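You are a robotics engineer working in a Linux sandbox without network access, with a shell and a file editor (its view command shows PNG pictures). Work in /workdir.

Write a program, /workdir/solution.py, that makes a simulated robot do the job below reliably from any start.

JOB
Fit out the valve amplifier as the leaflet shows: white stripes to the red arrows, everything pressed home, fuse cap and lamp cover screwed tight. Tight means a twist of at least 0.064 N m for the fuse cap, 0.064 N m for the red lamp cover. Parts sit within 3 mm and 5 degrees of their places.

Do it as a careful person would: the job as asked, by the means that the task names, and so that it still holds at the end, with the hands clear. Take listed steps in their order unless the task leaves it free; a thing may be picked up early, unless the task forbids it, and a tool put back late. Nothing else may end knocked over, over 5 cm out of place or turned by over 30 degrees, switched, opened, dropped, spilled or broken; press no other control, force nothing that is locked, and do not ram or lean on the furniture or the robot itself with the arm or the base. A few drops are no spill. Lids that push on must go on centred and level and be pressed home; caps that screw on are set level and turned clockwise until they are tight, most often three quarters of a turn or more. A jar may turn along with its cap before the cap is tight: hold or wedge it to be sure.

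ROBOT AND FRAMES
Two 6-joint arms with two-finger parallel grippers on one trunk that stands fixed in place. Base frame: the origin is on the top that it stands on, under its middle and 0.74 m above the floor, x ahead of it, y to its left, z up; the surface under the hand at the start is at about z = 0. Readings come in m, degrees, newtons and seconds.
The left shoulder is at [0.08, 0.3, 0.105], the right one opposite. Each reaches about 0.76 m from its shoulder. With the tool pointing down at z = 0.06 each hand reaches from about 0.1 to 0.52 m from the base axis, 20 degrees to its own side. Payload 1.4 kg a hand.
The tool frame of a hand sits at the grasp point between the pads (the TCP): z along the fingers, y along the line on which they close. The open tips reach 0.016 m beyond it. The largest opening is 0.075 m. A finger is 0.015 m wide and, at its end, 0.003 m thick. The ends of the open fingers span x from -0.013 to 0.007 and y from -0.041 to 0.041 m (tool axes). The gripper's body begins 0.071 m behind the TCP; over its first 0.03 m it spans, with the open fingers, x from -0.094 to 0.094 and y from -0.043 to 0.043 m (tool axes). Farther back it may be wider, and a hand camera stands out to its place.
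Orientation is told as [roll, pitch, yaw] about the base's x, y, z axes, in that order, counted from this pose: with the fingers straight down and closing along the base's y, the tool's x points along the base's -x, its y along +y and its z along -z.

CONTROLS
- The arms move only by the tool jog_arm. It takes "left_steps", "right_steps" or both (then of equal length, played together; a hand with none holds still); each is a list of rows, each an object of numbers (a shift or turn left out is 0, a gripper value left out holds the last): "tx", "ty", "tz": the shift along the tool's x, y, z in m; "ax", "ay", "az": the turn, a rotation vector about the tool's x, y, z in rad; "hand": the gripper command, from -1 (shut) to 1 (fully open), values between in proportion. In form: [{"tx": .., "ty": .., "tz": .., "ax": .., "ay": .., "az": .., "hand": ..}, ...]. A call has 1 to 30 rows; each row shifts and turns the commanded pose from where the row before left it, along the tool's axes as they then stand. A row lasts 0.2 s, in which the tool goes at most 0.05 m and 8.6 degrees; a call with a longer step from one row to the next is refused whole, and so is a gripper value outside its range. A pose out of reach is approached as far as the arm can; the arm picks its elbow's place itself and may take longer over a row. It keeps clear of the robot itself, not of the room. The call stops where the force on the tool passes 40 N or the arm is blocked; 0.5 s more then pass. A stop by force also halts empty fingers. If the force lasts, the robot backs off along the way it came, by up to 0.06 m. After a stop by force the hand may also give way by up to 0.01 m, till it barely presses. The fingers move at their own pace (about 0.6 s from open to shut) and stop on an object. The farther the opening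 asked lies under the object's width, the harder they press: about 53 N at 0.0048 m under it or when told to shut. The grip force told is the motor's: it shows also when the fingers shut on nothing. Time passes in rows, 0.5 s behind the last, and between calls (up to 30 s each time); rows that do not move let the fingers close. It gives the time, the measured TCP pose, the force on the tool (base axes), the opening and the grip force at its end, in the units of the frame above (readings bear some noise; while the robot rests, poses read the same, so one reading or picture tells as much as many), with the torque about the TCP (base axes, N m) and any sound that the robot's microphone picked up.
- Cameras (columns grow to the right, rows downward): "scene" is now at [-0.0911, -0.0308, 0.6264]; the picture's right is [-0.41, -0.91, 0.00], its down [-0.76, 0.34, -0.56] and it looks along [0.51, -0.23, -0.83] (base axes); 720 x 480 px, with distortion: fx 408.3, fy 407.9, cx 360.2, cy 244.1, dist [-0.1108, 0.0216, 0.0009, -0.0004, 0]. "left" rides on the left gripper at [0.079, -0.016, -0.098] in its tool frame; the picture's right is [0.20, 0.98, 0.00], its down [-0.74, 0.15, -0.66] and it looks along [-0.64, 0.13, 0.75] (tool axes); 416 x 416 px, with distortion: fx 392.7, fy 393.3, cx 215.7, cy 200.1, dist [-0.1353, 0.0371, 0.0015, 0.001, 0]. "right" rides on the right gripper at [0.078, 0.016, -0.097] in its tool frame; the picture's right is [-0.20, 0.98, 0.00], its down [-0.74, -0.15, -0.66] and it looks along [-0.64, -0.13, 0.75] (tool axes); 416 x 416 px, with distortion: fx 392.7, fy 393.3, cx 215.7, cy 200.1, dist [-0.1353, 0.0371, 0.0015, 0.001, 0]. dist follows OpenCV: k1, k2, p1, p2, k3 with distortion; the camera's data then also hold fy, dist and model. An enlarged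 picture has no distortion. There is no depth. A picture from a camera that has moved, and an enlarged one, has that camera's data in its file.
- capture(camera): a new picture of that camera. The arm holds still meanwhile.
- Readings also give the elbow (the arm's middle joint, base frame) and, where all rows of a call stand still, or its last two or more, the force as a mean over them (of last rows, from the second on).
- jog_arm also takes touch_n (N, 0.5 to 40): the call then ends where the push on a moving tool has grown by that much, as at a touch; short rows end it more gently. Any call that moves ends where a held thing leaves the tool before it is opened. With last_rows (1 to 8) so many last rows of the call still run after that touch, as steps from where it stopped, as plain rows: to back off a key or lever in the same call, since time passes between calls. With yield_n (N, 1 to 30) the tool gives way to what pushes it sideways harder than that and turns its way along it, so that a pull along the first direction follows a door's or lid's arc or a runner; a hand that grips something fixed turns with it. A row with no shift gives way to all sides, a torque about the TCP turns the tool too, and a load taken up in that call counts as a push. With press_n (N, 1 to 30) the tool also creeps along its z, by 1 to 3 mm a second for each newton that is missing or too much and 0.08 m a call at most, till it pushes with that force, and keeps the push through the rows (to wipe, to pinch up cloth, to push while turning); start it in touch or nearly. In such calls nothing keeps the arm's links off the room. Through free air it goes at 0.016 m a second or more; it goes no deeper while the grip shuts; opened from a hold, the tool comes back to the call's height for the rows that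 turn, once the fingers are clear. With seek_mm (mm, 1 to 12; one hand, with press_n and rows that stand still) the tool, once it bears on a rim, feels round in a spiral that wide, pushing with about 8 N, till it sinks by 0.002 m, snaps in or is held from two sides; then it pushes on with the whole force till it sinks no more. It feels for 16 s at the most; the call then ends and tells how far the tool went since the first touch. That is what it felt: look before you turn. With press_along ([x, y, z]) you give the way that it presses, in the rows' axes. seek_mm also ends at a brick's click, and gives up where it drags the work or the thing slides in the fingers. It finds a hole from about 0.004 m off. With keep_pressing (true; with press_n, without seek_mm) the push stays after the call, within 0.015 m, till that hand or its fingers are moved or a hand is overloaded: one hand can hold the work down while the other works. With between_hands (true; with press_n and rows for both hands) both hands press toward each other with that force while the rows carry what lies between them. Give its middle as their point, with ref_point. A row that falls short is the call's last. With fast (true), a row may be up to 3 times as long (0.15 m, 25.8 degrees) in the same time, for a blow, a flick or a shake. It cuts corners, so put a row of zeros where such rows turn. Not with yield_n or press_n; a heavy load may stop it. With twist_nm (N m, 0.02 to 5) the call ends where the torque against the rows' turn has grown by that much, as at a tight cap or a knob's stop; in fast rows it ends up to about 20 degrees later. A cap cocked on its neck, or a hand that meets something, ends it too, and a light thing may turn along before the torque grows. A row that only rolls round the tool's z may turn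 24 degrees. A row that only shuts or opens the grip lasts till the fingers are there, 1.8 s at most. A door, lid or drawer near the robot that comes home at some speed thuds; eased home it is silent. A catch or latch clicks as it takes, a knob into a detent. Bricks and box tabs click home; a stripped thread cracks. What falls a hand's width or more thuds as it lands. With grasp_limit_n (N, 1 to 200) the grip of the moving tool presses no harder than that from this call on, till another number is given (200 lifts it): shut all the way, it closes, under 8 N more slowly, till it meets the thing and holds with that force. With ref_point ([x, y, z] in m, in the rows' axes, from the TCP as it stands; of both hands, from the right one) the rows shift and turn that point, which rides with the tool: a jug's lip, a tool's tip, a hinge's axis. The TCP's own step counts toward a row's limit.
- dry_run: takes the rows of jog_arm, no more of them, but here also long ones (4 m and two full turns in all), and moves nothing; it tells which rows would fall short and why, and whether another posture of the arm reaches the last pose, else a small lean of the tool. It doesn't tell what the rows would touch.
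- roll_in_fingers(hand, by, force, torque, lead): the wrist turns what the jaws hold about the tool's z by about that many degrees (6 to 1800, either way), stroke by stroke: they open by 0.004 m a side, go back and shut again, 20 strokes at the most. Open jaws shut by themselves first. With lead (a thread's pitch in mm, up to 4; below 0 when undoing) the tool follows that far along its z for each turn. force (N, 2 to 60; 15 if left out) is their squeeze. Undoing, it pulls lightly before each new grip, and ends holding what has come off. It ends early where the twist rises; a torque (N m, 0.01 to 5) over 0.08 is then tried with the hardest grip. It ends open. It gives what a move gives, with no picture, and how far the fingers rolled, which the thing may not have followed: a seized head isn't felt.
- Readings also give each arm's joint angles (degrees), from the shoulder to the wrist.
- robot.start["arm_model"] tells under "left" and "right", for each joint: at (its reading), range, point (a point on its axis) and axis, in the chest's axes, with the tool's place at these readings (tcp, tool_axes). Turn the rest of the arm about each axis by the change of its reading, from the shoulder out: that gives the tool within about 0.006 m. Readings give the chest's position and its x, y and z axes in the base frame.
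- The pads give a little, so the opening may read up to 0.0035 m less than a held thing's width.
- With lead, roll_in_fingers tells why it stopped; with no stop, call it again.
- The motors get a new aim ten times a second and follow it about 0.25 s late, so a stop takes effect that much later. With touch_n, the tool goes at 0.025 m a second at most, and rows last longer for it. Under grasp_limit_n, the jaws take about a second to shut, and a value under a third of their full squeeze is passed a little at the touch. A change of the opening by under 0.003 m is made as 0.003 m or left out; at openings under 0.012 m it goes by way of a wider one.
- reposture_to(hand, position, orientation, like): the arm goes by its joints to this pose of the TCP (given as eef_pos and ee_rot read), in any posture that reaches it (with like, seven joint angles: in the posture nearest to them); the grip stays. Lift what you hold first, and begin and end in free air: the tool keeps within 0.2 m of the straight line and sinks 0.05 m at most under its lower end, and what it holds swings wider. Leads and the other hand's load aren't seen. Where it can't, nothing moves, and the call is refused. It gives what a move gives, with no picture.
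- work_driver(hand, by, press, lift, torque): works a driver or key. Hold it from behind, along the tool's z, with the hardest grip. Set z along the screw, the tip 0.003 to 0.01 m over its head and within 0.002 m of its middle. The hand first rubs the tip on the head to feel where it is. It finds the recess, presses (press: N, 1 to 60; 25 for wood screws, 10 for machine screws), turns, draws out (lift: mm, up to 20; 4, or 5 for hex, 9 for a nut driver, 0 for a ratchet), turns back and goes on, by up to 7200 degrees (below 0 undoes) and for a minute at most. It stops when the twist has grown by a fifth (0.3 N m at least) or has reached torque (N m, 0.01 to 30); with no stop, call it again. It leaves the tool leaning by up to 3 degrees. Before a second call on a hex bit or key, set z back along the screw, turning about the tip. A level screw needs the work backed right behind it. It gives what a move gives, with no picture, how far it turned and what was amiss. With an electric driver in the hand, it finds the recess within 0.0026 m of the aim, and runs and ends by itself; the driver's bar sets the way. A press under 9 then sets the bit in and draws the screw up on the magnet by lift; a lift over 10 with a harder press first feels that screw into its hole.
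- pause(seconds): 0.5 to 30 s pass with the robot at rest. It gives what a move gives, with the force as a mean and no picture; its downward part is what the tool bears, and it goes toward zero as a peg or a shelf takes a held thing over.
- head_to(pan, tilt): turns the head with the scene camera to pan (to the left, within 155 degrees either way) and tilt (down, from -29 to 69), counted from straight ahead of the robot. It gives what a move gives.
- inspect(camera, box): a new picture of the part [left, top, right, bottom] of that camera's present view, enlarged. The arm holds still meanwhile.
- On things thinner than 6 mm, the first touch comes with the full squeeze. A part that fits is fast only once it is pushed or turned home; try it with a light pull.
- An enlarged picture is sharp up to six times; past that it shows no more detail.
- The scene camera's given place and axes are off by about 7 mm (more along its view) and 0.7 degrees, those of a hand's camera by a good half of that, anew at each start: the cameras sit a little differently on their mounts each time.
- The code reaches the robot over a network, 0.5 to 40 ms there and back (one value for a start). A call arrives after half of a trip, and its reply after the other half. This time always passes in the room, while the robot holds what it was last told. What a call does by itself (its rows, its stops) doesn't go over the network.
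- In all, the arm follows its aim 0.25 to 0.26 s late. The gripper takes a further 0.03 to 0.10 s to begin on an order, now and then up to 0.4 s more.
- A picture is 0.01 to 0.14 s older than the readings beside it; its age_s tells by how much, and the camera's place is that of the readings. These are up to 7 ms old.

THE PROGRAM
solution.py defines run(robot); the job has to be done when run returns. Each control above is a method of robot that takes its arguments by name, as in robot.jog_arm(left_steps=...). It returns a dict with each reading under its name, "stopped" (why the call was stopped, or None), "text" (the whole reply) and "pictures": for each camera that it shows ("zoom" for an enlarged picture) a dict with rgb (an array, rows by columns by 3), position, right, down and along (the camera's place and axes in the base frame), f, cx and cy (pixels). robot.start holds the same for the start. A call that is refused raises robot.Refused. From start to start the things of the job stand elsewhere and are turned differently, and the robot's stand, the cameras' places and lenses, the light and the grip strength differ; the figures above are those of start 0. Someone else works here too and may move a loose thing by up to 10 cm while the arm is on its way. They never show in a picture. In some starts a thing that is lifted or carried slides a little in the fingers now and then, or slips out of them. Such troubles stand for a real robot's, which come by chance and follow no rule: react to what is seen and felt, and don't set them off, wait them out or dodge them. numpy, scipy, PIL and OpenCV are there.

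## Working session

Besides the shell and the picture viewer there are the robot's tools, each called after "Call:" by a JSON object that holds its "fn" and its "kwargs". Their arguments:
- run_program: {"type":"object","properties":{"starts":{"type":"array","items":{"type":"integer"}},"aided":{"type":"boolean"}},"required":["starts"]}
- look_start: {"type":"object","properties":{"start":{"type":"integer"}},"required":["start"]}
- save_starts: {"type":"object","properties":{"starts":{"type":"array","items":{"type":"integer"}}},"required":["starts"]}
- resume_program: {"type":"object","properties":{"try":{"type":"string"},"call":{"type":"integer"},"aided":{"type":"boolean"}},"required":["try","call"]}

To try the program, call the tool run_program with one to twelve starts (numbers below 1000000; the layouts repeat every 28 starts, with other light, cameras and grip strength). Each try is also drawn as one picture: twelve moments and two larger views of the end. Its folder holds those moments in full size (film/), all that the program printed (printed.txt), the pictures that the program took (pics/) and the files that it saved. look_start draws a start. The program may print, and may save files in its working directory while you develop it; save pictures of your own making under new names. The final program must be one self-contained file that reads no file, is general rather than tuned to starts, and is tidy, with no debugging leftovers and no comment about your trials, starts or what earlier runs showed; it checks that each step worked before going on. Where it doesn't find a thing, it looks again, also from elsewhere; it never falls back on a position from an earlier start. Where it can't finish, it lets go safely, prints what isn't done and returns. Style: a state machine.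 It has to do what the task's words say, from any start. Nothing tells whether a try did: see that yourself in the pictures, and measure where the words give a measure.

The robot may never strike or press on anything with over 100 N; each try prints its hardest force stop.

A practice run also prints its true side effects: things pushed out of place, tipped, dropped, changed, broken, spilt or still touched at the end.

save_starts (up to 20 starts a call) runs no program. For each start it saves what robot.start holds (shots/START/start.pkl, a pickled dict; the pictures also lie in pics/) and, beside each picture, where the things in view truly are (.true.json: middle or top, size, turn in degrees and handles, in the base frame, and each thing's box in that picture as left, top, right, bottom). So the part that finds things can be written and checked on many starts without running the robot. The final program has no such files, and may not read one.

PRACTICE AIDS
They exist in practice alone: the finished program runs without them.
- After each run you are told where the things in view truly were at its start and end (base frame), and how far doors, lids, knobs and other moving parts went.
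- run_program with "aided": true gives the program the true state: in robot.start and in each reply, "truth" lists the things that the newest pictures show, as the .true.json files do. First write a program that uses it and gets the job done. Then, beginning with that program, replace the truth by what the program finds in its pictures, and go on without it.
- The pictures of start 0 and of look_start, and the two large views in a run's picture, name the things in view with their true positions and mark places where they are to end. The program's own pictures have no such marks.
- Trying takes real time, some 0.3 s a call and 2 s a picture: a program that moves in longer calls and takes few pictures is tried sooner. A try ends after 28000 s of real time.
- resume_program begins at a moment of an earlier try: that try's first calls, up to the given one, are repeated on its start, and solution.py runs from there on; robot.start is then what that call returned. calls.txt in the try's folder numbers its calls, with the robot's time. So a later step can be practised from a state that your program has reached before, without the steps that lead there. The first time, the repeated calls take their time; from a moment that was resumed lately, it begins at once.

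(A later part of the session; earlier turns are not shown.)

```bash
cd /workdir; cat src/40_space.py src/50_parts.py
```

```text
# ----------------------------------------------------------------------------
# Obstacles, the arm's own shape, and routes between postures
# ----------------------------------------------------------------------------

FAR, FLOOR_GIVE = 0.06, 0.002
TIP_Z, FINGER_EDGE_X = 0.016, 0.007


@dataclass
class Solid:
    """A box, or a cylinder round its z, given by the pose of its middle and its half sizes."""

    frame: np.ndarray
    half: np.ndarray
    is_round: bool = False

    def distance(self, points):
        local = abs((points - self.frame[:3, 3]) @ self.frame[:3, :3])
        if self.is_round:
            beyond = np.stack([np.hypot(local[..., 0], local[..., 1]), local[..., 2]], -1) - self.half[1:]
        else:
            beyond = local - self.half
        return np.linalg.norm(np.maximum(beyond, 0), axis=-1) + np.minimum(beyond.max(-1), 0)

    def corners(self):
        if self.is_round:
            outline = [(np.cos(a), np.sin(a), z) for a in np.arange(16) * np.pi / 8 for z in (-1, 1)]
        else:
            outline = list(itertools.product((-1, 1), repeat=3))
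        return apply(self.frame, outline * self.half)


def box(frame, low, high):
    return Solid(frame @ pose(place=np.add(low, high) / 2), np.subtract(high, low) / 2)


def cylinder(frame, radius, bottom, top, centre=(0.0, 0.0)):
    return Solid(frame @ pose(place=(*centre, (bottom + top) / 2)), np.array([radius, radius, (top - bottom) / 2]), True)


def rod(start, end, radius):
    return cylinder(along_axis(np.subtract(end, start), start), radius, 0, np.linalg.norm(np.subtract(end, start)))


def gaps(solids, centres, radii, floor=True):
    """The least distance, up to FAR, between the solids and each set of spheres."""
    flat, radii = centres.reshape(-1, 3), np.broadcast_to(radii, centres.shape[:-1]).ravel()
    least = np.minimum(flat[:, 2] - radii + FLOOR_GIVE, FAR) if floor else np.full(len(flat), FAR)
    x, y, z = np.ascontiguousarray(flat.T)
    low, high, reach = flat.min(0, initial=np.inf), flat.max(0, initial=-np.inf), radii + FAR
    for solid in solids:
        middle, extent = solid.frame[:3, 3], abs(solid.frame[:3, :3]) @ solid.half
        if np.all((middle + extent + 2 * FAR > low) & (middle - extent - 2 * FAR < high)):
            near = np.flatnonzero((abs(x - middle[0]) < extent[0] + reach) & (abs(y - middle[1]) < extent[1] + reach)
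                                  & (abs(z - middle[2]) < extent[2] + reach))
            least[near] = np.minimum(least[near], solid.distance(flat[near]) - radii[near])
    return least.reshape(centres.shape[:-1]).min(-1)


def finger_back(z):
    """How far the finger's slanted edge reaches along the tool's x."""
    return np.interp(z, (-0.058, -0.04, TIP_Z), (-0.095, -0.058, -0.007))


def finger_thickness(z):
    return np.interp(z, (-0.058, -0.02, TIP_Z), (0.028, 0.012, 0.003))


def hand_spheres(side, opening):
    """Spheres (x, y, z, radius) that fill the hand, in the tool's frame."""
    spheres = []
    for z in (0.0145, 0.008, 0.0, -0.01, -0.022, -0.036, -0.052):
        thickness = finger_thickness(z)
        radius = min(thickness / 2, 0.006)
        for x in np.linspace(FINGER_EDGE_X - radius, finger_back(z) + radius, 2 if z > 0 else 3 if z > -0.03 else 4):
            for out in {radius, thickness - radius}:
                spheres += [(x, sign * (opening / 2 + out), z, radius) for sign in (-1, 1)]
    spheres += [(x, y, -0.076, 0.016) for x in (-0.084, -0.059, -0.034, -0.009) for y in (-0.031, 0, 0.031)]
    spheres += [(-0.044, 0, z, 0.032) for z in (-0.11, -0.145)] + [(-0.085, 0, -0.102, 0.018)]
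    spheres += [(x, -0.016 * SIDES[side] * (x + 0.02) / 0.1, -0.122, 0.01) for x in (0.0, 0.025, 0.05)]
    return np.array(spheres + [(0.085, -0.016 * SIDES[side], -0.109, 0.022)])


LINK_SPHERES = [np.array(spheres) for spheres in (
    [(0, 0, 0.18, 0.048), (0, 0, UPPER_ARM, 0.06)],
    [(0.03, 0, 0.05, 0.058)] + [(x, 0, 0.06, 0.042) for x in (0.09, 0.15, 0.2)],
    [(0, 0, 0, 0.045), (0.05, 0, -0.02, 0.04), (0.06, 0, -0.065, 0.045), (0, 0, -WRIST_DROP, 0.036)])]


def arm_spheres(side, joints, on_tool):
    """Centres and radii of the spheres of the arm's links and of those that ride on the tool."""
    frames = link_frames(side, np.reshape(joints, (-1, 6)))
    sets = LINK_SPHERES + [on_tool]
    centres = [apply(frame, spheres[..., :3]) for frame, spheres in zip(frames[:3] + frames[-1:], sets)]
    return np.concatenate(centres, -2), np.concatenate([spheres[..., 3].ravel()[:spheres.shape[-2]] for spheres in sets])


def own_arm_gaps(side, joints):
    """How near the hand and its camera come to the upper arm."""
    upper, *_, tool = link_frames(side, np.reshape(joints, (-1, 6)))
    local = apply(inverse(upper) @ tool, [(0.085, 0, -0.109), (0, 0, -0.076), (-0.085, 0, -0.076), (0, 0, 0)])
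    local[..., 2] -= np.clip(local[..., 2], 0, UPPER_ARM)
    return np.linalg.norm(local, axis=-1).min(-1) - 0.075


def arm_solids(side, joints):
    """The arm and its hand, without the fingers."""
    upper, fore, wrist, _, tool = link_frames(side, joints)
    lens = (0.085, -0.016 * SIDES[side], -0.109)
    return [rod(upper[:3, 3], fore[:3, 3], 0.045), rod(apply(fore, (-0.06, 0, 0.03)), apply(fore, (0.07, 0, 0.03)), 0.065),
            rod(apply(fore, (0, 0, 0.06)), wrist[:3, 3], 0.045), box(wrist, (-0.045, -0.045, -0.11), (0.105, 0.045, 0.045)),
            box(tool, (-0.1, -0.047, -0.095), (0.008, 0.047, -0.058)), cylinder(tool, 0.033, -0.17, -0.09, (-0.044, 0)),
            rod(apply(tool, (-0.02, 0, -0.122)), apply(tool, lens), 0.009), box(tool @ pose(place=lens), [-0.02] * 3, [0.02] * 3)]


def finger_corners(tool, opening):
    """The corner points of each of the two fingers."""
    corners = np.array([(x, opening / 2 + out, z) for z in (TIP_Z, -0.04, -0.058)
                        for x, out in ((FINGER_EDGE_X, 0), (FINGER_EDGE_X, finger_thickness(z)), (finger_back(z), 0))])
    return [apply(tool, corners * (1, sign, 1)) for sign in (-1, 1)]


class Screens:
    """Convex bodies, given by their corners, that hide what is behind them."""

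    def __init__(self, bodies):
        self.planes = [np.unique(ConvexHull(corners).equations.round(7), axis=0) for corners in bodies]
        self.middles = np.reshape([corners.mean(0) for corners in bodies], (-1, 3))
        self.radii = np.array([np.linalg.norm(corners - corners.mean(0), axis=1).max() for corners in bodies])

    def hide(self, eye, points):
        rays = np.reshape(points, (-1, 3)) - eye
        hidden = np.zeros(len(rays), bool)
        if len(rays):
            way, distances = unit(rays.mean(0)), np.linalg.norm(self.middles - eye, axis=1)
            apart = np.arccos(np.clip(unit(self.middles - eye) @ way, -1, 1)) - np.arcsin(np.minimum(self.radii / distances, 1))
            for index in np.flatnonzero((apart < np.arccos(min((unit(rays) @ way).min(), 1))) | (distances < self.radii)):
                planes = self.planes[index]
                start, slope = planes[:, :3] @ eye + planes[:, 3], rays @ planes[:, :3].T
                if start.max() > 0 and not np.any((start > 0) & (start + slope.min(0) > 0)):
                    reach = -start / np.where(abs(slope) < 1e-12, 1e-12, slope)
                    hidden |= np.where(slope < 0, reach, 0).max(1) < np.where(slope >= 0, reach, 1).min(1).clip(max=0.995)
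        return hidden.reshape(np.shape(points)[:-1])


def trunk_solids():
    solids = [cylinder(pose(), 0.056, -0.1, 0.03), rod((0, 0, 0), (-0.01, 0, 0.2), 0.035), rod((0, 0, 0.15), (-0.1, 0, 0.57), 0.035)]
    for root in (pose(place=arm_root(side) * (1, 1, 0)) for side in SIDES):
        solids += [cylinder(root, 0.047, 0, 0.14), box(root, (-0.039, -0.104, -0.1), (0.039, 0.104, 0.002))]
    return solids


def sweep(start, end):
    """The size of a joint move, roughly in rows at the plain pace."""
    return np.max(abs(end - start) / (np.array([6, 6, 6.5, 8, 8, 8]) * DEG), axis=-1)


class Router:
    """Finds routes for one arm, with what rides on its tool, among solids."""

    ROOM = 0.022

    def __init__(self, side, solids, on_tool):
        self.side, self.solids, self.on_tool = side, solids, on_tool

    def gaps(self, joints):
        own = np.minimum(wrist_room(joints), own_arm_gaps(self.side, joints))
        return np.minimum(gaps(self.solids, *arm_spheres(self.side, joints, self.on_tool)), own)

    def ways_out(self, joints):
        """Postures above this one and nearer to the shoulder."""
        tool = tool_pose(self.side, joints)
        inward = unit((arm_root(self.side) - tool[:3, 3]) * (1, 1, 0))
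        shifts = [UP * up + inward * back for up, back in ((0.03, 0), (0.07, 0), (0.12, 0), (0.07, 0.04), (0.13, 0.06), (0.19, 0.1))]
        found = joints_for(self.side, np.array([shifted(tool, shift) for shift in shifts + [-0.06 * tool[:3, 2]]]))
        raised = [joints - np.array([0, bend, 0, 0, 0, 0]) * DEG for bend in (8, 18, 32)]
        folded = [np.r_[joints[0], np.array([-20, 100, 60, 90]) * DEG, joints[5]]]
        found = np.concatenate([found[~np.isnan(found).any(1)], raised, folded])
        return np.clip(found, JOINT_LOW, JOINT_HIGH)

    def route(self, start, goal):
        """Postures from the start to the goal, joined by free straight joint moves."""
        ends = np.array([start, goal])
        end_gaps, end_places = self.gaps(ends) - 0.0015, tool_pose(self.side, ends)[:, :3, 3]

        def is_free(first, second):
            joints = np.linspace(first, second, 2 + int(4 * sweep(first, second)))
            away = np.linalg.norm(tool_pose(self.side, joints)[:, None, :3, 3] - end_places, axis=-1)
            return np.all(self.gaps(joints) >= np.minimum(self.ROOM, (end_gaps + 0.2 * np.maximum(away - 0.02, 0)).min(1)))

        if is_free(start, goal):
            return ends
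        nodes = np.concatenate([ends, self.ways_out(start), self.ways_out(goal)])
        chance = np.random.default_rng(0)
        blocked = np.zeros((2, 2), bool)
        for _ in range(4):
            blocked = np.pad(blocked, (0, len(nodes) - len(blocked)))
            lengths, checked = sweep(nodes[:, None], nodes) + 1, set()
            for _ in range(120):
                length, before = dijkstra(np.where(blocked, 0, lengths), indices=0, return_predecessors=True)
                if np.isinf(length[1]):
                    break
                chain = [1]
                while chain[-1]:
                    chain.append(before[chain[-1]])
                for edge in zip(chain, chain[1:]):
                    if edge not in checked and not is_free(*nodes[list(edge)]):
                        blocked[edge] = blocked[edge[::-1]] = True
                        break
                    checked.add(edge)
                else:
                    return nodes[chain[::-1]]
            more = np.clip(nodes[chance.integers(len(nodes), size=60)] + chance.normal(0, 14 * DEG, (60, 6)), JOINT_LOW, JOINT_HIGH)
            nodes = np.concatenate([nodes, more[np.argsort(-self.gaps(more), kind="stable")[:12]]])
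        raise Trouble("no free route")

    def rows(self, route):
        """A posture for each row: quick in open space, slow near things, round corners and at both ends."""
        rows = []
        for first, second in zip(route, route[1:]):
            joints = np.linspace(first, second, 3 + int(4 * sweep(first, second)))
            tools = tool_pose(self.side, joints)
            steps = step_between(tools[:-1], tools[1:])
            pace = np.interp(minimum_filter1d(self.gaps(joints), 5)[1:], (0.005, 0.025, FAR), (0.45, 1.0, 2.0))
            times = np.maximum(np.linalg.norm(steps[:, :3], axis=1) / 0.047, np.linalg.norm(steps[:, 3:], axis=1) / (9 * DEG))
            done = np.cumsum(times) - times / 2
            pace = np.minimum(pace, np.sqrt(0.25 + 1.2 * np.minimum(done, times.sum() - done)))
            clock = np.r_[0, np.cumsum(np.maximum(times / pace, 1e-6))]
            ticks = np.linspace(0, clock[-1], 1 + int(np.ceil(clock[-1])))[1:]
            rows += list(first + np.interp(ticks, clock, np.linspace(0, 1, len(clock)))[:, None] * (second - first))
        return np.array(rows)


# ----------------------------------------------------------------------------
# The parts and the bench
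# ----------------------------------------------------------------------------

@dataclass(eq=False)
class Kind:
    """A sort of part, round about its z, with the foot at z = 0. The tables are in mm.

    body:     (height, radius) along its outside
    look:     (height, radius, colour) along the surface that shows, each colour for the stretch up to there
    mark:     colour and height of the patch by which it is spotted
    holds:    the heights at which it can be pinched
    stripe:   the heights between which its white stripe lies
    """

    name: str
    count: int
    body: list
    look: list
    mark: tuple
    holds: tuple
    stripe: tuple = None

    def __post_init__(self):
        self.heights, self.radii = np.array(self.body).T * MM
        self.length, self.radius = self.heights[-1], self.radii.max()

    def radius_at(self, height):
        return np.interp(height, self.heights, self.radii)


def valve(name, count, colour, base_top, glass, plates, holds):
    """A valve: pins, a striped base, and clear glass with grey plates and a silvered dome inside."""
    low, high, radius = plates
    top = glass[-1][0]
    look = [(2, 0, None), (2, 9.8, None), (14, 9.8, "grey" if colour == "black" else None), (14, 14, colour), (base_top, 14, colour),
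            (base_top, 5, None), (low, 5, None), (low, radius, "grey"), (high, radius, "grey"), (high, 5, "grey"), (top - 9, 5, None),
            (top - 9, 10, None), (top - 4, 8, "grey"), (top - 2, 0, "grey"), (base_top, 14, None)]
    look += [(height, width - 0.4, "glass") for height, width in glass]
    return Kind(name, count, [(0, 10), (13.9, 10), (14, 14.2), (base_top, 14.2)] + glass, look, (colour, 24), holds,
                (17, base_top - 2))


TALL = valve("tall valve", 2, "black", 33, [(37, 16), (90, 16), (97, 12), (100, 5)], (43, 81, 10.5), (52, 66, 80))
RECTIFIER = valve("rectifier valve", 1, "red", 36, [(78, 19), (96, 13), (106, 12.5), (112, 5)], (47, 92, 9.5), (26, 76, 103))
SHORT = valve("short valve", 3, "brown", 33, [(35, 13.6), (67, 13.6), (73, 10), (76, 4)], (43, 58, 9.5), (25, 46, 58))
CAPACITOR = Kind("blue capacitor", 2, [(0, 10), (13.9, 10), (14, 14.2), (27.9, 14.2), (28, 17), (80, 17), (82, 15)],
                 [(2, 0, None), (2, 9.8, None), (14, 9.8, None), (14, 14.2, "black"), (28, 14.2, "black"), (28, 16, "blue"),
                  (29, 17, "blue"), (80, 17, "blue"), (82, 15, "blue"), (82, 13.5, "blue"), (82, 0, "metal")], ("blue", 55),
                 (42, 56, 70), (16, 26))
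SHIELD = Kind("valve shield", 3, [(0, 17.5), (68, 17.2), (70, 15.5)],
              [(68, 0, None), (68, 16.3, "grey"), (0, 16.5, "inside"), (0, 17.5, "steel"), (68, 17.2, "steel"), (70, 15.5, "steel"),
               (70, 7.5, "steel"), (70, 0, "inside")], ("pale", 35), (22, 40, 56))
KNOB = Kind("cream knob", 4, [(0, 11.5), (2.9, 11.5), (3, 9.6), (17, 8.3)],
            [(9, 0, None), (9, 3, None), (0, 3, None), (0, 11.5, "cream"), (3, 11.5, "cream"), (3, 9.6, "cream"),
             (16, 8.4, "cream"), (17, 7.6, "cream"), (17, 0, "cream")], ("cream", 10), (10,))
COVER = Kind("red lamp cover", 1, [(0, 10), (10, 10), (14, 8.3), (19, 7.8), (23, 5.3), (25, 1)],
             [(20, 0, None), (20, 7, "dark red"), (0, 7, "dark red"), (0, 9.8, "red"), (10, 9.6, "red"), (14, 8.2, "red"),
              (19, 7.7, "red"), (22, 6.2, "red"), (24, 3.8, "red"), (25, 0, "red")], ("red", 12), (7,))
CAP = Kind("fuse cap", 1, [(0, 10), (18, 10)],
           [(15, 0, None), (15, 7, "black"), (0, 7, "black"), (0, 9.7, "black"), (16, 9.5, "black"), (18, 8, "black"), (18, 0, "black")],
           ("black", 9), (10,))
BULB = Kind("pilot bulb", 1, [(0, 4.3), (12, 4.3), (22, 4.6), (26, 2)],
            [(0, 0, None), (0, 4.3, "brass"), (12, 4.3, "brass"), (14, 4.6, "cream"), (22, 4.6, "cream"), (24.8, 3.2, "cream"),
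             (26, 0, "cream")], ("cream", 20), (19,))
FUSE = Kind("white fuse", 1, [(0, 3), (32, 3)],
            [(0, 0, None), (0, 3.1, "grey"), (6, 3.1, "grey"), (6, 2.9, None), (26, 2.9, "pale"), (26, 3.1, None), (32, 3.1, "grey"),
             (32, 0, "grey")], ("pale", 22), (27,))
KINDS = [CAPACITOR, SHORT, RECTIFIER, COVER, KNOB, SHIELD, BULB, TALL, CAP, FUSE]

FUSE_POST = Kind("fuse holder", 1, [(0, 9.5), (24, 6.6)],
                 [(0, 9.5, None), (17.5, 9.5, "black"), (17.5, 6.6, "black"), (23, 6.6, None), (24, 6.2, "steel"), (24, 3.5, "steel"),
                  (24, 0, "black")], None, ())
LAMP_POST = Kind("lamp holder", 1, [(0, 9.5), (12, 6.5)],
                 [(0, 9.5, None), (6, 9.5, "steel"), (6, 6.5, "steel"), (12, 6.5, "steel"), (12, 0, "steel")], None, ())

STRIPE_ANGLES = np.arange(180) * 2 * DEG


def resting_frame(foot, axis):
    """A frame for a part that has just been found: the raised stripe of a lying valve is mostly to one side."""
    return along_axis(axis, foot, (-1, 0, 0) if abs(axis[2]) > 0.8 else np.cross(UP, axis))


@dataclass(eq=False)
class Part:
    """A part; the x of its frame points to where its stripe is or most likely is."""

    kind: Kind
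    frame: np.ndarray
    quality: float = 0.0
    fitted: bool = False
    oriented: bool = False
    safe: bool = False
    setbacks: int = 0
    stripe_seen: bool = False
    no_stripe: np.ndarray = field(default_factory=lambda: np.zeros(len(STRIPE_ANGLES), bool))

    def point(self, height):
        return self.frame[:3, 3] + np.multiply.outer(height, self.frame[:3, 2])

    @property
    def middle(self):
        return self.point(self.kind.length / 2)

    @property
    def stands(self):
        return abs(self.frame[2, 2]) > 0.8

    def move_to(self, foot, axis):
        """Takes a new pose and keeps the spin, unless the part is turned end for end."""
        if axis @ self.frame[:3, 2] > 0:
            self.frame = along_axis(axis, foot, self.frame[:3, 0])
        else:
            self.frame, self.stripe_seen, self.no_stripe = resting_frame(foot, axis), False, np.zeros_like(self.no_stripe)

    @property
    def sure(self):
        return self.quality > (0.3 if self.kind in (TALL, RECTIFIER, SHORT) else 0.42)

    @property
    def in_rack(self):
        return bool(self.kind.stripe) and self.stands and abs(self.frame[2, 3] - RACK_FOOT) < 0.006

    def corners(self):
        return np.concatenate([solid.corners() for solid in self.solids()])

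    def solids(self):
        kind = self.kind
        if kind.stripe:
            return [cylinder(self.frame, 0.0142, 0.002, 0.04), cylinder(self.frame, kind.radius, 0.028, kind.length)]
        return [cylinder(self.frame, kind.radius, 0, kind.length)]

    def spheres(self):
        """Spheres (x, y, z, radius) that fill the part, in its own frame."""
        kind, spheres = self.kind, []
        ball = min(kind.radius / 2, 0.006)
        for height in np.linspace(ball, kind.length - ball, 2 + int(kind.length / 0.022)):
            out = max(kind.radius_at(height) - ball, 0)
            spheres += [(out * x, out * y, height, ball) for x, y, _ in circle(6)]
        return np.array(spheres)


FUSE_HOLDER, LAMP_HOLDER = (-0.0635, -0.086), (-0.0635, -0.148)
RACK_HALF, RACK_TOP, RACK_FOOT = (0.124, 0.062), 0.022, 0.008
RACK_HOLES = [(x, y) for x in (-0.093, -0.031, 0.031, 0.093) for y in (-0.031, 0.031)]
TRAY_HALF, TRAY_TOP = (0.124, 0.07), 0.008
FUSE_STANDS, STAND_TOP = [(-0.092, 0.04), (-0.092, -0.006)], 0.02
LEAFLET_LEAN, LEAFLET_HEIGHT, LEAFLET_HALF = 30 * DEG, 0.305, 0.21
MAT = (-0.405, -0.5), (0.375, 0.55)


def on_mat(chassis, points, border=0.0):
    flat = apply(inverse(chassis), points)[..., :2]
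    return np.all((flat > np.add(MAT[0], border)) & (flat < np.subtract(MAT[1], border)), -1)


class Bench:
    """The chassis, what stands round it, and the parts that are known."""

    def __init__(self, chassis):
        self.chassis, self.parts = chassis, []
        self.rack, self.tray = chassis @ flat_pose(0.02, 0.288, 0), chassis @ flat_pose(0.02, -0.3, 0)
        self.leaflet = chassis @ flat_pose(0.18, -0.002, 0)

    def move_chassis(self, chassis):
        """Takes a better pose of the chassis, and with it of what is so far only known by it."""
        change, self.chassis = chassis @ inverse(self.chassis), chassis
        self.rack, self.tray, self.leaflet = change @ self.rack, change @ self.tray, change @ self.leaflet

    def fixtures(self):
        """What both hides things and stands in the way."""
        chassis = self.chassis
        sheet = self.leaflet @ pose(axis_turn(1, LEAFLET_LEAN))
        return trunk_solids() + [
            box(chassis, (-0.091, -0.192, -0.1), (0.099, 0.188, DECK_Z)),
            box(chassis, (0.042, -0.181, 0), (0.087, -0.093, 0.124)), box(chassis, (0.042, 0.131, 0), (0.091, 0.184, 0.105)),
            cylinder(chassis, 0.0095, 0, 0.073, FUSE_HOLDER), cylinder(chassis, 0.0066, 0, 0.08, FUSE_HOLDER),
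            cylinder(chassis, 0.0095, 0, 0.0615, LAMP_HOLDER), cylinder(chassis, 0.0066, 0, 0.068, LAMP_HOLDER),
            box(self.rack, (-RACK_HALF[0], -RACK_HALF[1], -0.1), (*RACK_HALF, RACK_TOP)),
            box(self.tray, (-TRAY_HALF[0], -TRAY_HALF[1], -0.1), (*TRAY_HALF, TRAY_TOP)),
            box(sheet, (0, -LEAFLET_HALF, 0), (0.004, LEAFLET_HALF, LEAFLET_HEIGHT)),
            cylinder(chassis, 0.095, -0.1, 0.03, (0.095, 0.505))]

    def obstacles(self, without=()):
        chassis = self.chassis
        room = [box(chassis, (-1, MAT[0][1] - 0.2, 0), (1, MAT[0][1] - 0.005, 1.5)), box(chassis, (MAT[1][0], -1, 0), (0.6, 1.5, 1.5)),
                box(self.leaflet, (0.06, -LEAFLET_HALF, 0), (0.2, LEAFLET_HALF, 0.1)),
                box(chassis, (0.1, 0.68, 0), (0.4, 1.2, 0.28)), cylinder(chassis, 0.06, 0, 0.075, (0.095, 0.505))]
        room += [cylinder(chassis, 0.003, 0, 0.069, shaft) for shaft in SHAFTS]
        room += [cylinder(self.tray, 0.009, 0, STAND_TOP, stand) for stand in FUSE_STANDS]
        return self.fixtures() + room + [solid for part in self.parts if part not in without for solid in part.solids()]

    def missing(self, kind):
        return kind.count - sum(part.kind is kind and part.sure for part in self.parts)

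    def loose(self, kind=None):
        return [part for part in self.parts if not part.fitted and kind in (None, part.kind)]

    def ground(self, sight, pixels):
        """Where the rays of these pixels meet the rack, the tray or the mat."""
        places = sight.picture.on_level(pixels, 0.001)
        for frame, half, top in ((self.tray, TRAY_HALF, TRAY_TOP), (self.rack, RACK_HALF, RACK_TOP)):
            above = sight.picture.on_level(pixels, top + 0.001)
            inside = [np.all(abs(apply(inverse(frame), points)[:, :2]) < np.add(half, 0.002), 1) for points in (above, places)]
            places = np.where(np.any(inside, 0)[:, None], above, places)
        return places

    def ground_cells(self):
        """Points just above all the open ground."""
        cells = apply(self.chassis, level_grid(*np.transpose(MAT), 0.008, 0.015).reshape(-1, 3))
        cells[:, 2] += np.where(self.on_rack(cells), RACK_TOP, TRAY_TOP * (self.off_tray(cells) == 0))
        return cells[(gaps(self.fixtures(), cells[:, None], 0.005, floor=False) > 0) & (self.chance_of_parts(cells) > 0)]

    def chance_of_parts(self, points):
        """How likely a part is to be at these places: within an arm's reach, and hardly behind the leaflet."""
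        reach = np.min([np.linalg.norm(points - arm_root(side), axis=1) for side in SIDES], 0)
        x, y, _ = apply(inverse(self.leaflet), points).T
        chance = (reach < 0.72) * on_mat(self.chassis, points, 0.015) * np.interp(points[:, 0], (0.03, 0.12), (0.0, 1.0))
        return chance * np.where((x > 0) & (abs(y) < LEAFLET_HALF), 0.1, 1.0)

    def off_tray(self, points):
        """How far points lie beside the tray."""
        return np.linalg.norm(np.maximum(abs(apply(inverse(self.tray), points)[..., :2]) - TRAY_HALF, 0), axis=-1)

    def on_rack(self, points):
        return np.all(abs(apply(inverse(self.rack), points)[..., :2]) < RACK_HALF, -1)

    def stood(self, kind, place, upright=True):
        """The foot and axis of a part that stands at that place."""
        if self.on_rack(place):
            ground = RACK_FOOT if kind.stripe else RACK_TOP
        else:
            ground = TRAY_TOP if self.off_tray(place) == 0 else 0.0
        return np.array([*place[:2], ground if upright else ground + kind.length]), UP if upright else -UP

    def laid(self, kind, middles, headings):
        """Feet and axes of a part that has come to lie at these places, on the mat, the tray or both."""
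        level = np.stack([np.cos(headings), np.sin(headings), 0 * headings], -1)
        along = np.union1d(kind.heights, np.linspace(0, kind.length, 9)) - kind.length / 2
        radii = kind.radius_at(along + kind.length / 2)
        beside = self.off_tray(middles[..., None, :] + along[:, None] * level[..., None, :])
        least = np.maximum(radii, np.where(beside < radii, TRAY_TOP + np.sqrt(np.maximum(radii ** 2 - beside ** 2, 0)), 0))
        rises = np.arange(-12, 12.1, 1.0) * DEG
        middle_z = (least[..., None, :] - rises[:, None] * along).max(-1)
        rise = rises[np.argmin(middle_z + 1e-4 * abs(rises), -1)]
        axes = unit(level + rise[..., None] * UP)
        return middles * (1, 1, 0) + middle_z.min(-1)[..., None] * UP - axes * kind.length / 2, axes


@dataclass(eq=False)
class Seat:
    """A place on the chassis, in the leaflet's step.

    A part's foot meets it at the rim and is home at the level, under that push (N).
    The camera sees both best when the foot is as high as the view over the rim.
    """

    step: int
    kind: Kind
    place: tuple
    level: float
    rim: float
    push: float
    view: float = 0.012
    holder: Kind = None
    done: bool = False
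    setbacks: int = 0

    def frame(self, chassis):
        return chassis @ flat_pose(*self.place, np.pi, self.level)


def leaflet_seats():
    sockets = [(2, TALL, BACK_SOCKETS[0]), (2, TALL, BACK_SOCKETS[1]), (2, RECTIFIER, BACK_SOCKETS[2])]
    sockets += [(3, CAPACITOR, place) for place in FRONT_SOCKETS[3:]] + [(4, SHORT, place) for place in FRONT_SOCKETS[:3]]
    seats = [Seat(step, kind, place, 0.045, SOCKET_Z, 24) for step, kind, place in sockets]
    seats += [Seat(5, SHIELD, place, 0.057, 0.045 + SHORT.length, 20) for place in FRONT_SOCKETS[:3]]
    seats += [Seat(6, FUSE, FUSE_HOLDER, 0.058, 0.0795, 5, 0.018, FUSE_POST), Seat(6, BULB, LAMP_HOLDER, 0.057, 0.0675, 5, 0.022, LAMP_POST),
              Seat(7, CAP, FUSE_HOLDER, 0.078, 0.09, 4, 0.018, FUSE_POST), Seat(7, COVER, LAMP_HOLDER, 0.066, 0.083, 4, 0.018, LAMP_POST)]
    return seats + [Seat(8, KNOB, place, 0.059, 0.0685, 20) for place in SHAFTS]
```

```bash
cd /workdir; cat src/60_vision.py
```

```text
# ----------------------------------------------------------------------------
# Finding the parts in pictures
# ----------------------------------------------------------------------------

PALETTE = {
    "mat": [(40, 56, 79), (30, 43, 62), (58, 82, 116)],
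    "dim": [(23, 31, 42), (14, 20, 28)],
    "wood": [(132, 112, 84), (85, 71, 52), (170, 146, 110)],
    "blue": [(37, 62, 115), (19, 35, 72), (55, 92, 170), (85, 118, 190)],
    "black": [(22, 22, 24), (10, 10, 11), (33, 34, 36), (30, 27, 23)],
    "brown": [(84, 54, 42), (52, 33, 25), (115, 76, 58)],
    "red": [(110, 36, 35), (62, 14, 14), (150, 55, 53), (92, 22, 22)],
    "cloth": [(114, 56, 54), (70, 33, 32)],
    "cream": [(125, 122, 112), (88, 86, 78), (185, 181, 168)],
    "metal": [(98, 100, 105), (150, 153, 160), (215, 218, 228)],
    "smoke": [(51, 56, 62), (62, 62, 64)],
    "brass": [(44, 43, 21), (95, 65, 20)],
}
BLENDS = {"grey": ("black", "smoke", "metal"), "inside": ("black", "smoke"), "dark red": ("red", "black", "brown"),
          "pale": ("cream", "metal"), "steel": ("cream", "metal", "smoke"), "glass": ("dim", "wood"),
          "ground": ("mat", "dim", "wood")}
COLOURS = list(PALETTE) + list(BLENDS)
VIEW_STEP, FACE_SAMPLES, EDGE_SAMPLES = 10 * DEG, 110, 130
LEAST_QUALITY = 0.2


def colour_place(rgb):
    """Coordinates in which shading moves a colour little."""
    log = np.log(np.asarray(rgb, np.float32) + 8)
    return np.stack([log[..., 0] - log[..., 1], log[..., 2] - log[..., 1], 0.25 * log.mean(-1)], -1) / 0.06


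@functools.cache
def colour_table():
    """For each colour of 64 steps a channel, how much it is of each named colour (0 to 255)."""
    places = colour_place(np.indices((64, 64, 64)).reshape(3, -1).T * 4 + 2)
    misses = np.array([np.min([np.sum((places - shade) ** 2, 1) for shade in colour_place(shades)], 0) for shades in PALETTE.values()])
    shares = np.exp((misses.min(0) - misses) / (2 + misses.min(0)))
    shares = dict(zip(PALETTE, shares / shares.sum(0)))
    return np.array([255 * sum(shares[name] for name in BLENDS.get(colour, [colour])) for colour in COLOURS]).astype(np.uint8)


def white_balance(picture, chassis, screens):
    """Gains that give the mat its own colour, or None where too little of it shows."""
    pixels = np.stack(np.meshgrid(*[np.linspace(4, size - 5, 30) for size in picture.size]), -1).reshape(-1, 2)
    places = picture.on_level(pixels, 0.001)
    bare = (picture.rays(pixels)[:, 2] < 0) & on_mat(chassis, places) & ~screens.hide(picture.frame[:3, 3], places)
    colours = sample(cv2.blur(picture.rgb, (7, 7)), pixels[bare]).astype(float)
    blueness = colour_place(colours) @ (-1, 1, 0)
    colours = colours[(blueness > 5) & (blueness < 14)]
    return np.divide(PALETTE["mat"][0], np.median(colours, axis=0)) if len(colours) > 60 else None


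class Sight:
    """A picture sorted by colour, with the known things that stand in its way."""

    def __init__(self, picture, gains, screens):
        self.picture, self.eye, self.screens = picture, picture.frame[:3, 3], screens
        self.rgb = cv2.GaussianBlur(picture.rgb * np.float32(gains), (0, 0), 0.7)
        steps = np.minimum(self.rgb, 255).astype(np.int32) >> 2
        self.shares = colour_table()[:, steps @ (4096, 64, 1)].reshape(-1, picture.size[0])
        self.tones = np.sqrt(self.rgb)

    def layer(self, colour):
        height = self.picture.size[1]
        return self.shares[COLOURS.index(colour) * height:][:height]

    def share(self, pixels, colours):
        """How much the pixels are of these colours, which are given by their numbers."""
        inside = np.clip(pixels, 0, self.picture.size - 1)
        inside[..., 1] += colours * self.picture.size[1]
        return sample(self.shares, inside) / np.float32(255)

    def sees(self, points):
        return self.picture.holds(self.picture.project(points), 2) & ~self.screens.hide(self.eye, points)

    def edge_scores(self, points, outward, colours, width):
        """How clearly a colour ends at these points."""
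        step = outward * max(width, 1.3 * self.picture.scale_at(points.reshape(-1, 3)[0]))
        inner, outer = self.picture.project(points - step), self.picture.project(points + step)
        contrast = np.linalg.norm(sample(self.tones, inner) - sample(self.tones, outer), axis=-1)
        inner_share = self.share(inner, colours)
        return 0.5 * (inner_share - self.share(outer, colours)) + 0.5 * np.tanh(contrast / 2.5) * (0.4 + 0.6 * inner_share)


@functools.cache
def part_view(kind, step):
    """Samples of a part as seen from its +x side, at so many steps from its axis.

    Each row holds a point, the outward way there and the colour's number; first come samples of faces, then of edges.
    """
    cell = kind.length / 200
    rings = []
    for (z0, r0, _), (z1, r1, colour) in zip(kind.look, kind.look[1:]):
        if colour is None and z1 < z0:
            continue
        count = 2 + int(np.hypot(z1 - z0, r1 - r0) * MM / cell * 1.5)
        rings += [(z * MM, r * MM, COLOURS.index(colour) if colour else -1) for z, r in np.linspace((z0, r0), (z1, r1), count)]
    z, radius, colours = np.array(rings).T[..., None]
    around = np.linspace(0, 2 * np.pi, int(10 * kind.radius / cell))
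    table = np.stack(np.broadcast_arrays(radius * np.cos(around), radius * np.sin(around), z, colours), -1).reshape(-1, 4)
    axes = axis_turn(1, step * VIEW_STEP)
    seen = table[:, :3] @ axes
    order = np.argsort(seen[:, 2] - (table[:, 3] == COLOURS.index("glass")), kind="stable")
    cells = np.round((seen[order, :2] - seen[:, :2].min(0)) / cell).astype(int) + 6
    index = np.full(cells.max(0) + 7, -1)
    index[cells[:, 0], cells[:, 1]] = order
    labels = np.where(index < 0, -2, table[index, 3])
    faces, edges = [], []
    for colour in np.unique(labels[labels >= 0]):
        patch = cv2.medianBlur((labels == colour).astype(np.uint8), 3)
        rim = (patch > cv2.erode(patch, np.ones((3, 3)))) & (labels == colour)
        rim &= cv2.dilate((labels == -1).astype(np.uint8), np.ones((5, 5))) == 0
        slope = unit(-np.stack(np.gradient(cv2.GaussianBlur(patch.astype(np.float32), (0, 0), 2)), -1)) @ axes.T[:2]
        faces.append(np.insert(table[index[labels == colour]], [3, 3, 3], 0, axis=1))
        edges.append(np.column_stack([table[index[rim], :3] + 0.4 * cell * slope[rim], slope[rim], table[index[rim], 3]]))
    chance, faces, edges = np.random.default_rng(step), np.concatenate(faces), np.concatenate(edges)
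    return np.concatenate([chance.choice(rows, count, replace=len(rows) < count)
                           for rows, count in ((faces, FACE_SAMPLES), (edges if len(edges) else faces, EDGE_SAMPLES))])


def agreement(sight, kind, feet, axes, width, alike=True):
    """How well poses of a part agree with a picture, and how much of each shows; poses that are alike share one view."""
    toward = unit(sight.eye - feet - axes * kind.length / 2)
    side = unit(np.cross(axes, toward))
    steps = np.round(np.arccos(np.clip(np.sum(toward * axes, -1), -1, 1)) / VIEW_STEP).astype(int)
    view = np.array([part_view(kind, step) for step in (steps[:1] if alike else steps)])
    turns = np.stack([np.cross(side, axes), side, axes], -2)
    points, colours = feet[:, None] + view[..., :3] @ turns, view[..., 6]
    faces, edges = np.s_[:, :FACE_SAMPLES], np.s_[:, FACE_SAMPLES:]
    shows = sight.sees(points[:len(view)])
    face_scores = (1.5 * sight.share(sight.picture.project(points[faces]), colours[faces]) - 0.5) * shows[faces]
    edge_scores = sight.edge_scores(points[edges], view[edges][..., 3:6] @ turns, colours[edges], width) * shows[edges]
    return 0.4 * face_scores.mean(1) + 0.6 * edge_scores.mean(1), 0.4 * shows[faces].mean(1) + 0.6 * shows[edges].mean(1)


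def climb(score, spread, rounds=7, count=70):
    """The offsets that score best, by drawing ever closer round the best so far; the score is also told how close."""
    chance, best, scatter = np.random.default_rng(0), np.zeros(len(spread)), np.diag(spread)
    for turn in range(rounds):
        draws = chance.normal(size=(count // 2, len(best))) @ scatter
        draws = best + np.concatenate([0 * draws[:1], draws, -draws])
        leaders = draws[np.argsort(-score(draws, 0.6 ** turn))[:count // 8]]
        best = leaders.mean(0)
        scatter = np.linalg.cholesky(0.6 * np.atleast_2d(np.cov(leaders.T)) + np.diag(np.square(spread)) * (0.45 * 0.6 ** turn) ** 2).T
    return best


def fit_part(sights, kind, poses, spread, reach, rounds=7):
    """The best foot and axis among those that a function makes of offsets."""
    def score(offsets, closeness):
        feet, axes = poses(offsets)
        stray = 0.002 * np.sum((offsets / spread) ** 2, 1)
        return sum(agreement(sight, kind, feet, axes, reach * closeness)[0] for sight in sights) - stray

    feet, axes = poses(climb(score, spread, rounds)[None])
    return feet[0], axes[0]


def fit_resting(sights, bench, kind, foot, axis, reach):
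    """Fits a part that stands or lies about there."""
    middle = foot + axis * kind.length / 2
    if abs(axis[2]) > 0.8:
        def poses(offsets):
            return foot + np.pad(offsets, ((0, 0), (0, 1))), np.tile(axis, (len(offsets), 1))
        return fit_part(sights, kind, poses, [reach, reach], reach / 2)

    def poses(offsets):
        return bench.laid(kind, middle + offsets * (1, 1, 0), heading(axis) + offsets[:, 2])
    return fit_part(sights, kind, poses, [reach, reach, 2.5 * reach / kind.length], reach / 2)


def bare_share(sight, bench, part):
    """The share of a part's outline beyond which the mat or a board shows, of that where one of them should."""
    pixels = sight.picture.project(part.corners())
    if pixels.min() < -2000:
        return 0.0
    outline = pixels[ConvexHull(pixels).vertices]
    lengths = np.cumsum(np.linalg.norm(outline - np.roll(outline, 1, 0), axis=1))
    outline = np.column_stack([np.interp(np.arange(40) / 40 * lengths[-1], lengths, row, period=lengths[-1]) for row in outline.T])
    outline += unit(outline - pixels.mean(0)) * 0.004 / sight.picture.scale_at(part.middle)
    shows = sight.sees(bench.ground(sight, outline))
    return (np.sum(sight.share(outline, COLOURS.index("ground"))[shows]) + 2) / (np.sum(shows) + 6)


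def quality_of(sight, bench, part):
    """How surely a picture shows this part: it has to match, to be mostly in view and to stand out from the ground."""
    score, shown = agreement(sight, part.kind, part.frame[None, :3, 3], part.frame[None, :3, 2], 0.0008)
    return float(score[0] / max(shown[0], 0.8) * np.clip((bare_share(sight, bench, part) - 0.2) / 0.55, 0, 1))


def spots(sight, bench, kind):
    """Pixels round which a picture has the kind's mark colour in front of open ground."""
    picture, layer = sight.picture, sight.layer(kind.mark[0]).astype(np.float32)
    level = picture.on_level(picture.size / 2, kind.radius)[0]
    size = max(3, int(0.8 * min(kind.radius, 0.011) / min(picture.scale_at(level), 0.002)) | 1)
    patches = cv2.GaussianBlur(layer, (0, 0), size / 2.5) + cv2.GaussianBlur(layer, (0, 0), size) / 2
    rows, columns = np.nonzero((patches == cv2.dilate(patches, np.ones((2 * size + 1, 2 * size + 1)))) & (patches > 140))
    pixels = np.column_stack([columns, rows]).astype(float)
    pixels = pixels[picture.holds(pixels, 1.5 * size)]
    if not len(pixels):
        return pixels
    places = bench.ground(sight, pixels)
    ring = circle(16) @ picture.frame[:3, :3].T
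    around = picture.project(places[:, None] + ring * (kind.radius + min(kind.length / 2, 0.018)))
    bare = sight.share(around, COLOURS.index("ground")).mean(1)
    return pixels[(picture.rays(pixels)[:, 2] < 0) & on_mat(bench.chassis, places) & sight.sees(places) & (bare > 0.15)]


def likelihood(kind, feet, axes):
    """A penalty for ways of resting that a part would hardly come to."""
    upright, lying = axes[..., 2] > 0.8, abs(axes[..., 2]) <= 0.8
    if kind.stripe:
        usual = lying | upright & (feet[..., 2] > 0.004)
    else:
        usual = upright if kind in (KNOB, CAP, BULB, FUSE) else lying
    return np.where(usual, 0.0, -0.12)


def explain(sight, bench, kind, pixel, solids):
    """The part that best explains a spot of its mark colour, or None."""
    mark = kind.mark[1] * MM
    level = circle(24)
    place = sight.picture.on_level(pixel, kind.radius)[0]
    place = sight.picture.on_level(pixel, kind.radius + TRAY_TOP * (bench.off_tray(place) == 0))[0]
    slides = (-0.014, 0, 0.014) if kind in (SHIELD, CAPACITOR) else (0,)
    middles = np.concatenate([place + level * (kind.length / 2 - mark + slide) for slide in slides])
    feet, axes = bench.laid(kind, middles, np.tile(heading(level), len(slides)))
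    for upright in (True, False) if kind in (SHIELD, KNOB, CAPACITOR, CAP) else (True,):
        for height in (mark - kind.length / 4, mark, mark + kind.length / 4):
            ground = bench.stood(kind, sight.picture.on_level(pixel, height)[0])[0][2]
            foot, axis = bench.stood(kind, sight.picture.on_level(pixel, ground + height)[0], upright)
            feet, axes = np.vstack([feet, foot]), np.vstack([axes, axis])
    scores, shown = agreement(sight, kind, feet, axes, 0.25 * kind.radius, alike=False)
    cores = feet[:, None] + axes[:, None] * np.array([0.35, 0.5, 0.8])[:, None] * kind.length
    scores += likelihood(kind, feet, axes)
    scores[(gaps(solids, cores, 0.4 * kind.radius, floor=False) < 0) | (shown < 0.4)] = -1
    fits = []
    while len(fits) < 3 and scores.max() > max([0.2] + [0.6 * part.quality for part in fits]):
        best = np.argmax(scores)
        foot, axis = fit_resting([sight], bench, kind, feet[best], axes[best], 0.3 * kind.radius + 0.001)
        fits.append(Part(kind, resting_frame(foot, axis)))
        fits[-1].quality = quality_of(sight, bench, fits[-1]) + likelihood(kind, foot, axis)
        scores[axes @ axes[best] > 0.8] = -1
    return max(fits, key=lambda part: part.quality, default=None)


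def overlap(first, second):
    cores = first.point(np.array([0.2, 0.5, 0.8]) * first.kind.length)
    return gaps(second.solids(), cores, 0.5 * first.kind.radius, floor=False) < 0


def find_parts(sights, bench, kinds):
    """Parts of these kinds that show and do not overlap, best first."""
    solids, found = bench.fixtures() + [solid for part in bench.parts if part.sure for solid in part.solids()], []
    for kind in kinds:
        seeds = [(sight, pixel) for sight in sights for pixel in spots(sight, bench, kind)]
        for sight, pixel in sorted(seeds, key=lambda seed: np.max(abs(seed[1] / seed[0].picture.size - 0.5))):
            sure = [solid for part in found if part.quality > 0.42 for solid in part.solids()]
            ray = np.linspace(*bench.ground(sight, pixel[None]), *sight.picture.on_level(pixel, 0.1), 30)
            if gaps(sure, ray, 0.002, floor=False) > 0:
                part = explain(sight, bench, kind, pixel, solids)
                if part and part.quality > LEAST_QUALITY:
                    study(sight, part)
                    found.append(part)
    kept = []
    for part in sorted(found, key=lambda part: -part.quality * part.kind.length ** 0.4):
        if not any(overlap(part, other) or overlap(other, part) for other in kept):
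            kept.append(part)
    return kept


def refit(sight, bench, part):
    """Fits a resting part anew, either way round if that is still in doubt; returns how surely it shows."""
    kind, foot, axis = part.kind, part.frame[:3, 3], part.frame[:3, 2]
    starts = [(foot, axis)] + ([] if part.oriented or part.stands else [(part.point(kind.length), -axis)])
    fits = []
    for foot, axis in starts:
        for reach in (min(0.004 + 0.2 * kind.radius, 0.007), 0.0015):
            foot, axis = fit_resting([sight], bench, kind, foot, axis, reach)
        fits.append((quality_of(sight, bench, Part(kind, along_axis(axis, foot))), foot, axis))
    fits.sort(key=lambda fit: -fit[0])
    quality, foot, axis = fits[0]
    if quality > LEAST_QUALITY:
        part.move_to(foot, axis)
        part.oriented |= kind is not SHIELD and (len(fits) == 1 or quality - fits[1][0] > 0.04)
        study(sight, part)
    return quality


def study(sight, part):
    """Learns what a picture tells of a valve's stripe or of a shield's closed end."""
    if part.kind.stripe:
        find_stripe(sight, part)
    if part.kind is SHIELD and not part.oriented:
        find_closed_end(sight, part)


def find_stripe(sight, part):
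    """Turns a valve's frame to its stripe, or to where that can still be; returns whether it shows."""
    ring, step = circle(len(STRIPE_ANGLES)) @ part.frame[:3, :3].T, STRIPE_ANGLES[1]
    points = part.point(np.linspace(*part.kind.stripe, 9) * MM)[:, None] + 0.0143 * ring
    shows = sight.sees(points)
    facing = np.where(shows.sum(0) >= 5, ring @ unit(sight.eye - points.mean((0, 1))), 0.0)
    white = sample(sight.rgb, sight.picture.project(points)).min(-1)
    ridges = np.ma.median(np.ma.array(white - np.maximum(np.roll(white, 4, 1), np.roll(white, -4, 1)), mask=~shows), 0).filled(0)
    ridges = np.where(facing > 0.25, ridges, 0.0)
    best = np.argmax(ridges)
    found = ridges[best] > 30
    if found:
        offsets = np.arange(-4, 5)
        weights = np.maximum(ridges.take(best + offsets, mode="wrap") - ridges[best] / 3, 0)
        turn, part.stripe_seen = best + offsets @ weights / weights.sum(), True
        part.no_stripe[:] = False
    else:
        bare = facing > 0.45
        part.no_stripe = bare if np.all(part.no_stripe | bare) else part.no_stripe | bare
        turn = 0
        if part.no_stripe[0]:
            apart = abs(wrap(STRIPE_ANGLES[:, None] - STRIPE_ANGLES[part.no_stripe])).min(1)
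            turn, part.stripe_seen = np.argmax(apart), False
            part.no_stripe = np.roll(part.no_stripe, -turn)
    part.frame = part.frame @ spun(turn * step)
    return found


def find_closed_end(sight, part):
    """Puts a shield the right way round if its nearer end shows: the closed one has a small hole."""
    facing = unit(sight.eye - part.middle) @ part.frame[:3, 2]
    face = part.frame @ pose(place=(0, 0, SHIELD.length * (facing > 0)))
    if abs(facing) < 0.35 or not sight.sees(apply(face, 0.011 * circle(8) + 0.001 * np.sign(facing) * UP)).all():
        return
    centres = level_grid((-0.008, 0.008), (-0.008, 0.008), 0.0, 0.0007).reshape(-1, 1, 3)
    rings = [sample(sight.tones, sight.picture.project(apply(face, centres + radius * circle(20)))) for radius in (0.0038, 0.0061, 0.0087, 0.011)]
    inner, rim, outer = np.linalg.norm(np.diff(rings, axis=0), axis=-1)
    hole = np.percentile(rim - np.maximum(inner, outer), 35, axis=1).max()
    if not 0.2 < hole < 0.5:
        if (hole > 0.3) != (facing > 0):
            part.move_to(part.point(SHIELD.length), -part.frame[:3, 2])
        part.oriented = True


def fit_held(sights, part, tool, slide):
    """Fits a part between the fingers, where it may have slid by about so much; returns how well it then agrees."""
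    foot, axis, across = part.frame[:3, 3], part.frame[:3, 2], tool[:3, 1]
    pinch = (apply(tool, (0, 0, 0.01)) - foot) @ axis
    ways = along_axis(axis, foot, across)[:3, :3].T
    swing = min(2.5 * slide / part.kind.length, 0.15)

    def poses(offsets):
        axes = unit(axis + offsets[:, 3:] @ ways[:2])
        return foot + pinch * (axis - axes) + offsets[:, :3] @ ways, axes

    foot, axis = fit_part(sights, part.kind, poses, np.array([0.0007, slide / 2, slide, 0.015, swing]), slide / 2, 9)
    part.move_to(foot, axis)
    score, shown = agreement(sights[0], part.kind, foot[None], axis[None], 0.0006)
    return float(score[0] / max(shown[0], 0.3))


def rack_holes(sight, rack, reach):
    """Where the holes of the rack that show were expected, and where they are."""
    grey, drawing = sight.rgb[..., 0], pattern(0.0145, 0.0006, 1, [(0, 0, 0.0105, 0)])
    expected, found = [], []
    for hole in np.insert(RACK_HOLES, 2, RACK_TOP, axis=1):
        rim = apply(rack, hole + 0.012 * circle(8) + 0.002 * UP)
        if sight.sees(rim).sum() >= 7 and unit(sight.eye - rim[0])[2] > 0.3:
            pixel = find_pattern(sight.picture, grey, rack, hole, drawing, 0.0006, reach, 0.8)
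            if pixel is not None:
                expected.append(apply(rack, hole))
                found.append(sight.picture.on_level(pixel, RACK_TOP)[0])
    return np.reshape(expected, (-1, 3)), np.reshape(found, (-1, 3))


def fit_rack(sight, rack, reach):
    """The rack's pose from its holes, and how many of them show; it is turned only by four or more."""
    expected, found = rack_holes(sight, rack, reach)
    if not len(found):
        return rack, 0
    before, after = expected - expected.mean(0), found - found.mean(0)
    turn = np.arctan2(np.cross(before, after)[:, 2].sum(), np.sum(before * after)) if len(found) >= 4 else 0.0
    return pose(axis_turn(2, turn), found.mean(0)) @ shifted(rack, -expected.mean(0)), len(found)


def find_fuse(sights, bench):
    """The fuse where it stands in one of the tray's stands, or None."""
    found = []
    for foot, sight in itertools.product(apply(bench.tray, np.insert(FUSE_STANDS, 2, TRAY_TOP, axis=1)), sights):
        if sight.sees(foot + 0.025 * UP):
            fuse = Part(FUSE, pose(place=foot))
            fuse.quality = refit(sight, bench, fuse)
            found.append(fuse)
    return max((fuse for fuse in found if fuse.quality > LEAST_QUALITY), key=lambda fuse: fuse.quality, default=None)


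def fit_outline(sights, frame, corners_for, colour):
    """Shifts and turns a flat-standing thing until its outline, which depends on the eye, meets the pictures."""
    shares = np.linspace(0.06, 0.94, 24)[:, None, None]

    def score(offsets, closeness):
        frames = frame @ pose(axis_turn(2, offsets[:, 2]), offsets * (1, 1, 0))
        total = 0
        for sight in sights:
            starts, ends, outward = corners_for(apply(inverse(frame), sight.eye))
            points = apply(frames, (starts + shares * (ends - starts)).reshape(-1, 3))
            shows = sight.sees(points[0])
            if shows.any():
                ways = np.tile(outward, (len(shares), 1))[shows] @ frame[:3, :3].T
                total = total + sight.edge_scores(points[:, shows], ways, COLOURS.index(colour), 0.02 * closeness).sum(1)
        return total - 0.01 * np.sum(offsets ** 2, 1)

    return frame @ flat_pose(*climb(score, [0.018, 0.018, 3 * DEG], 9))


def board_outline(half, top):
    def corners_for(eye):
        outward = np.array([(1, 0, 0), (0, 1, 0), (-1, 0, 0), (0, -1, 0)])
        middles, sideways = outward * (*half, 0), np.cross(UP, outward) * (*half, 0)
        middles[:, 2] = np.where(np.sum((eye - middles) * outward, 1) > 0, 0, top)
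        return middles - sideways, middles + sideways, outward
    return corners_for


def leaflet_outline(eye):
    rise = axis_turn(1, LEAFLET_LEAN)[:, 2]
    left, right = np.array([0, LEAFLET_HALF, 0]), np.array([0, -LEAFLET_HALF, 0])
    top = rise * LEAFLET_HEIGHT
    return (np.array([left, right, left, left + top]), np.array([left + top, right + top, right, right + top]),
            np.array([(0, 1, 0), (0, -1, 0), -rise, rise]))
```

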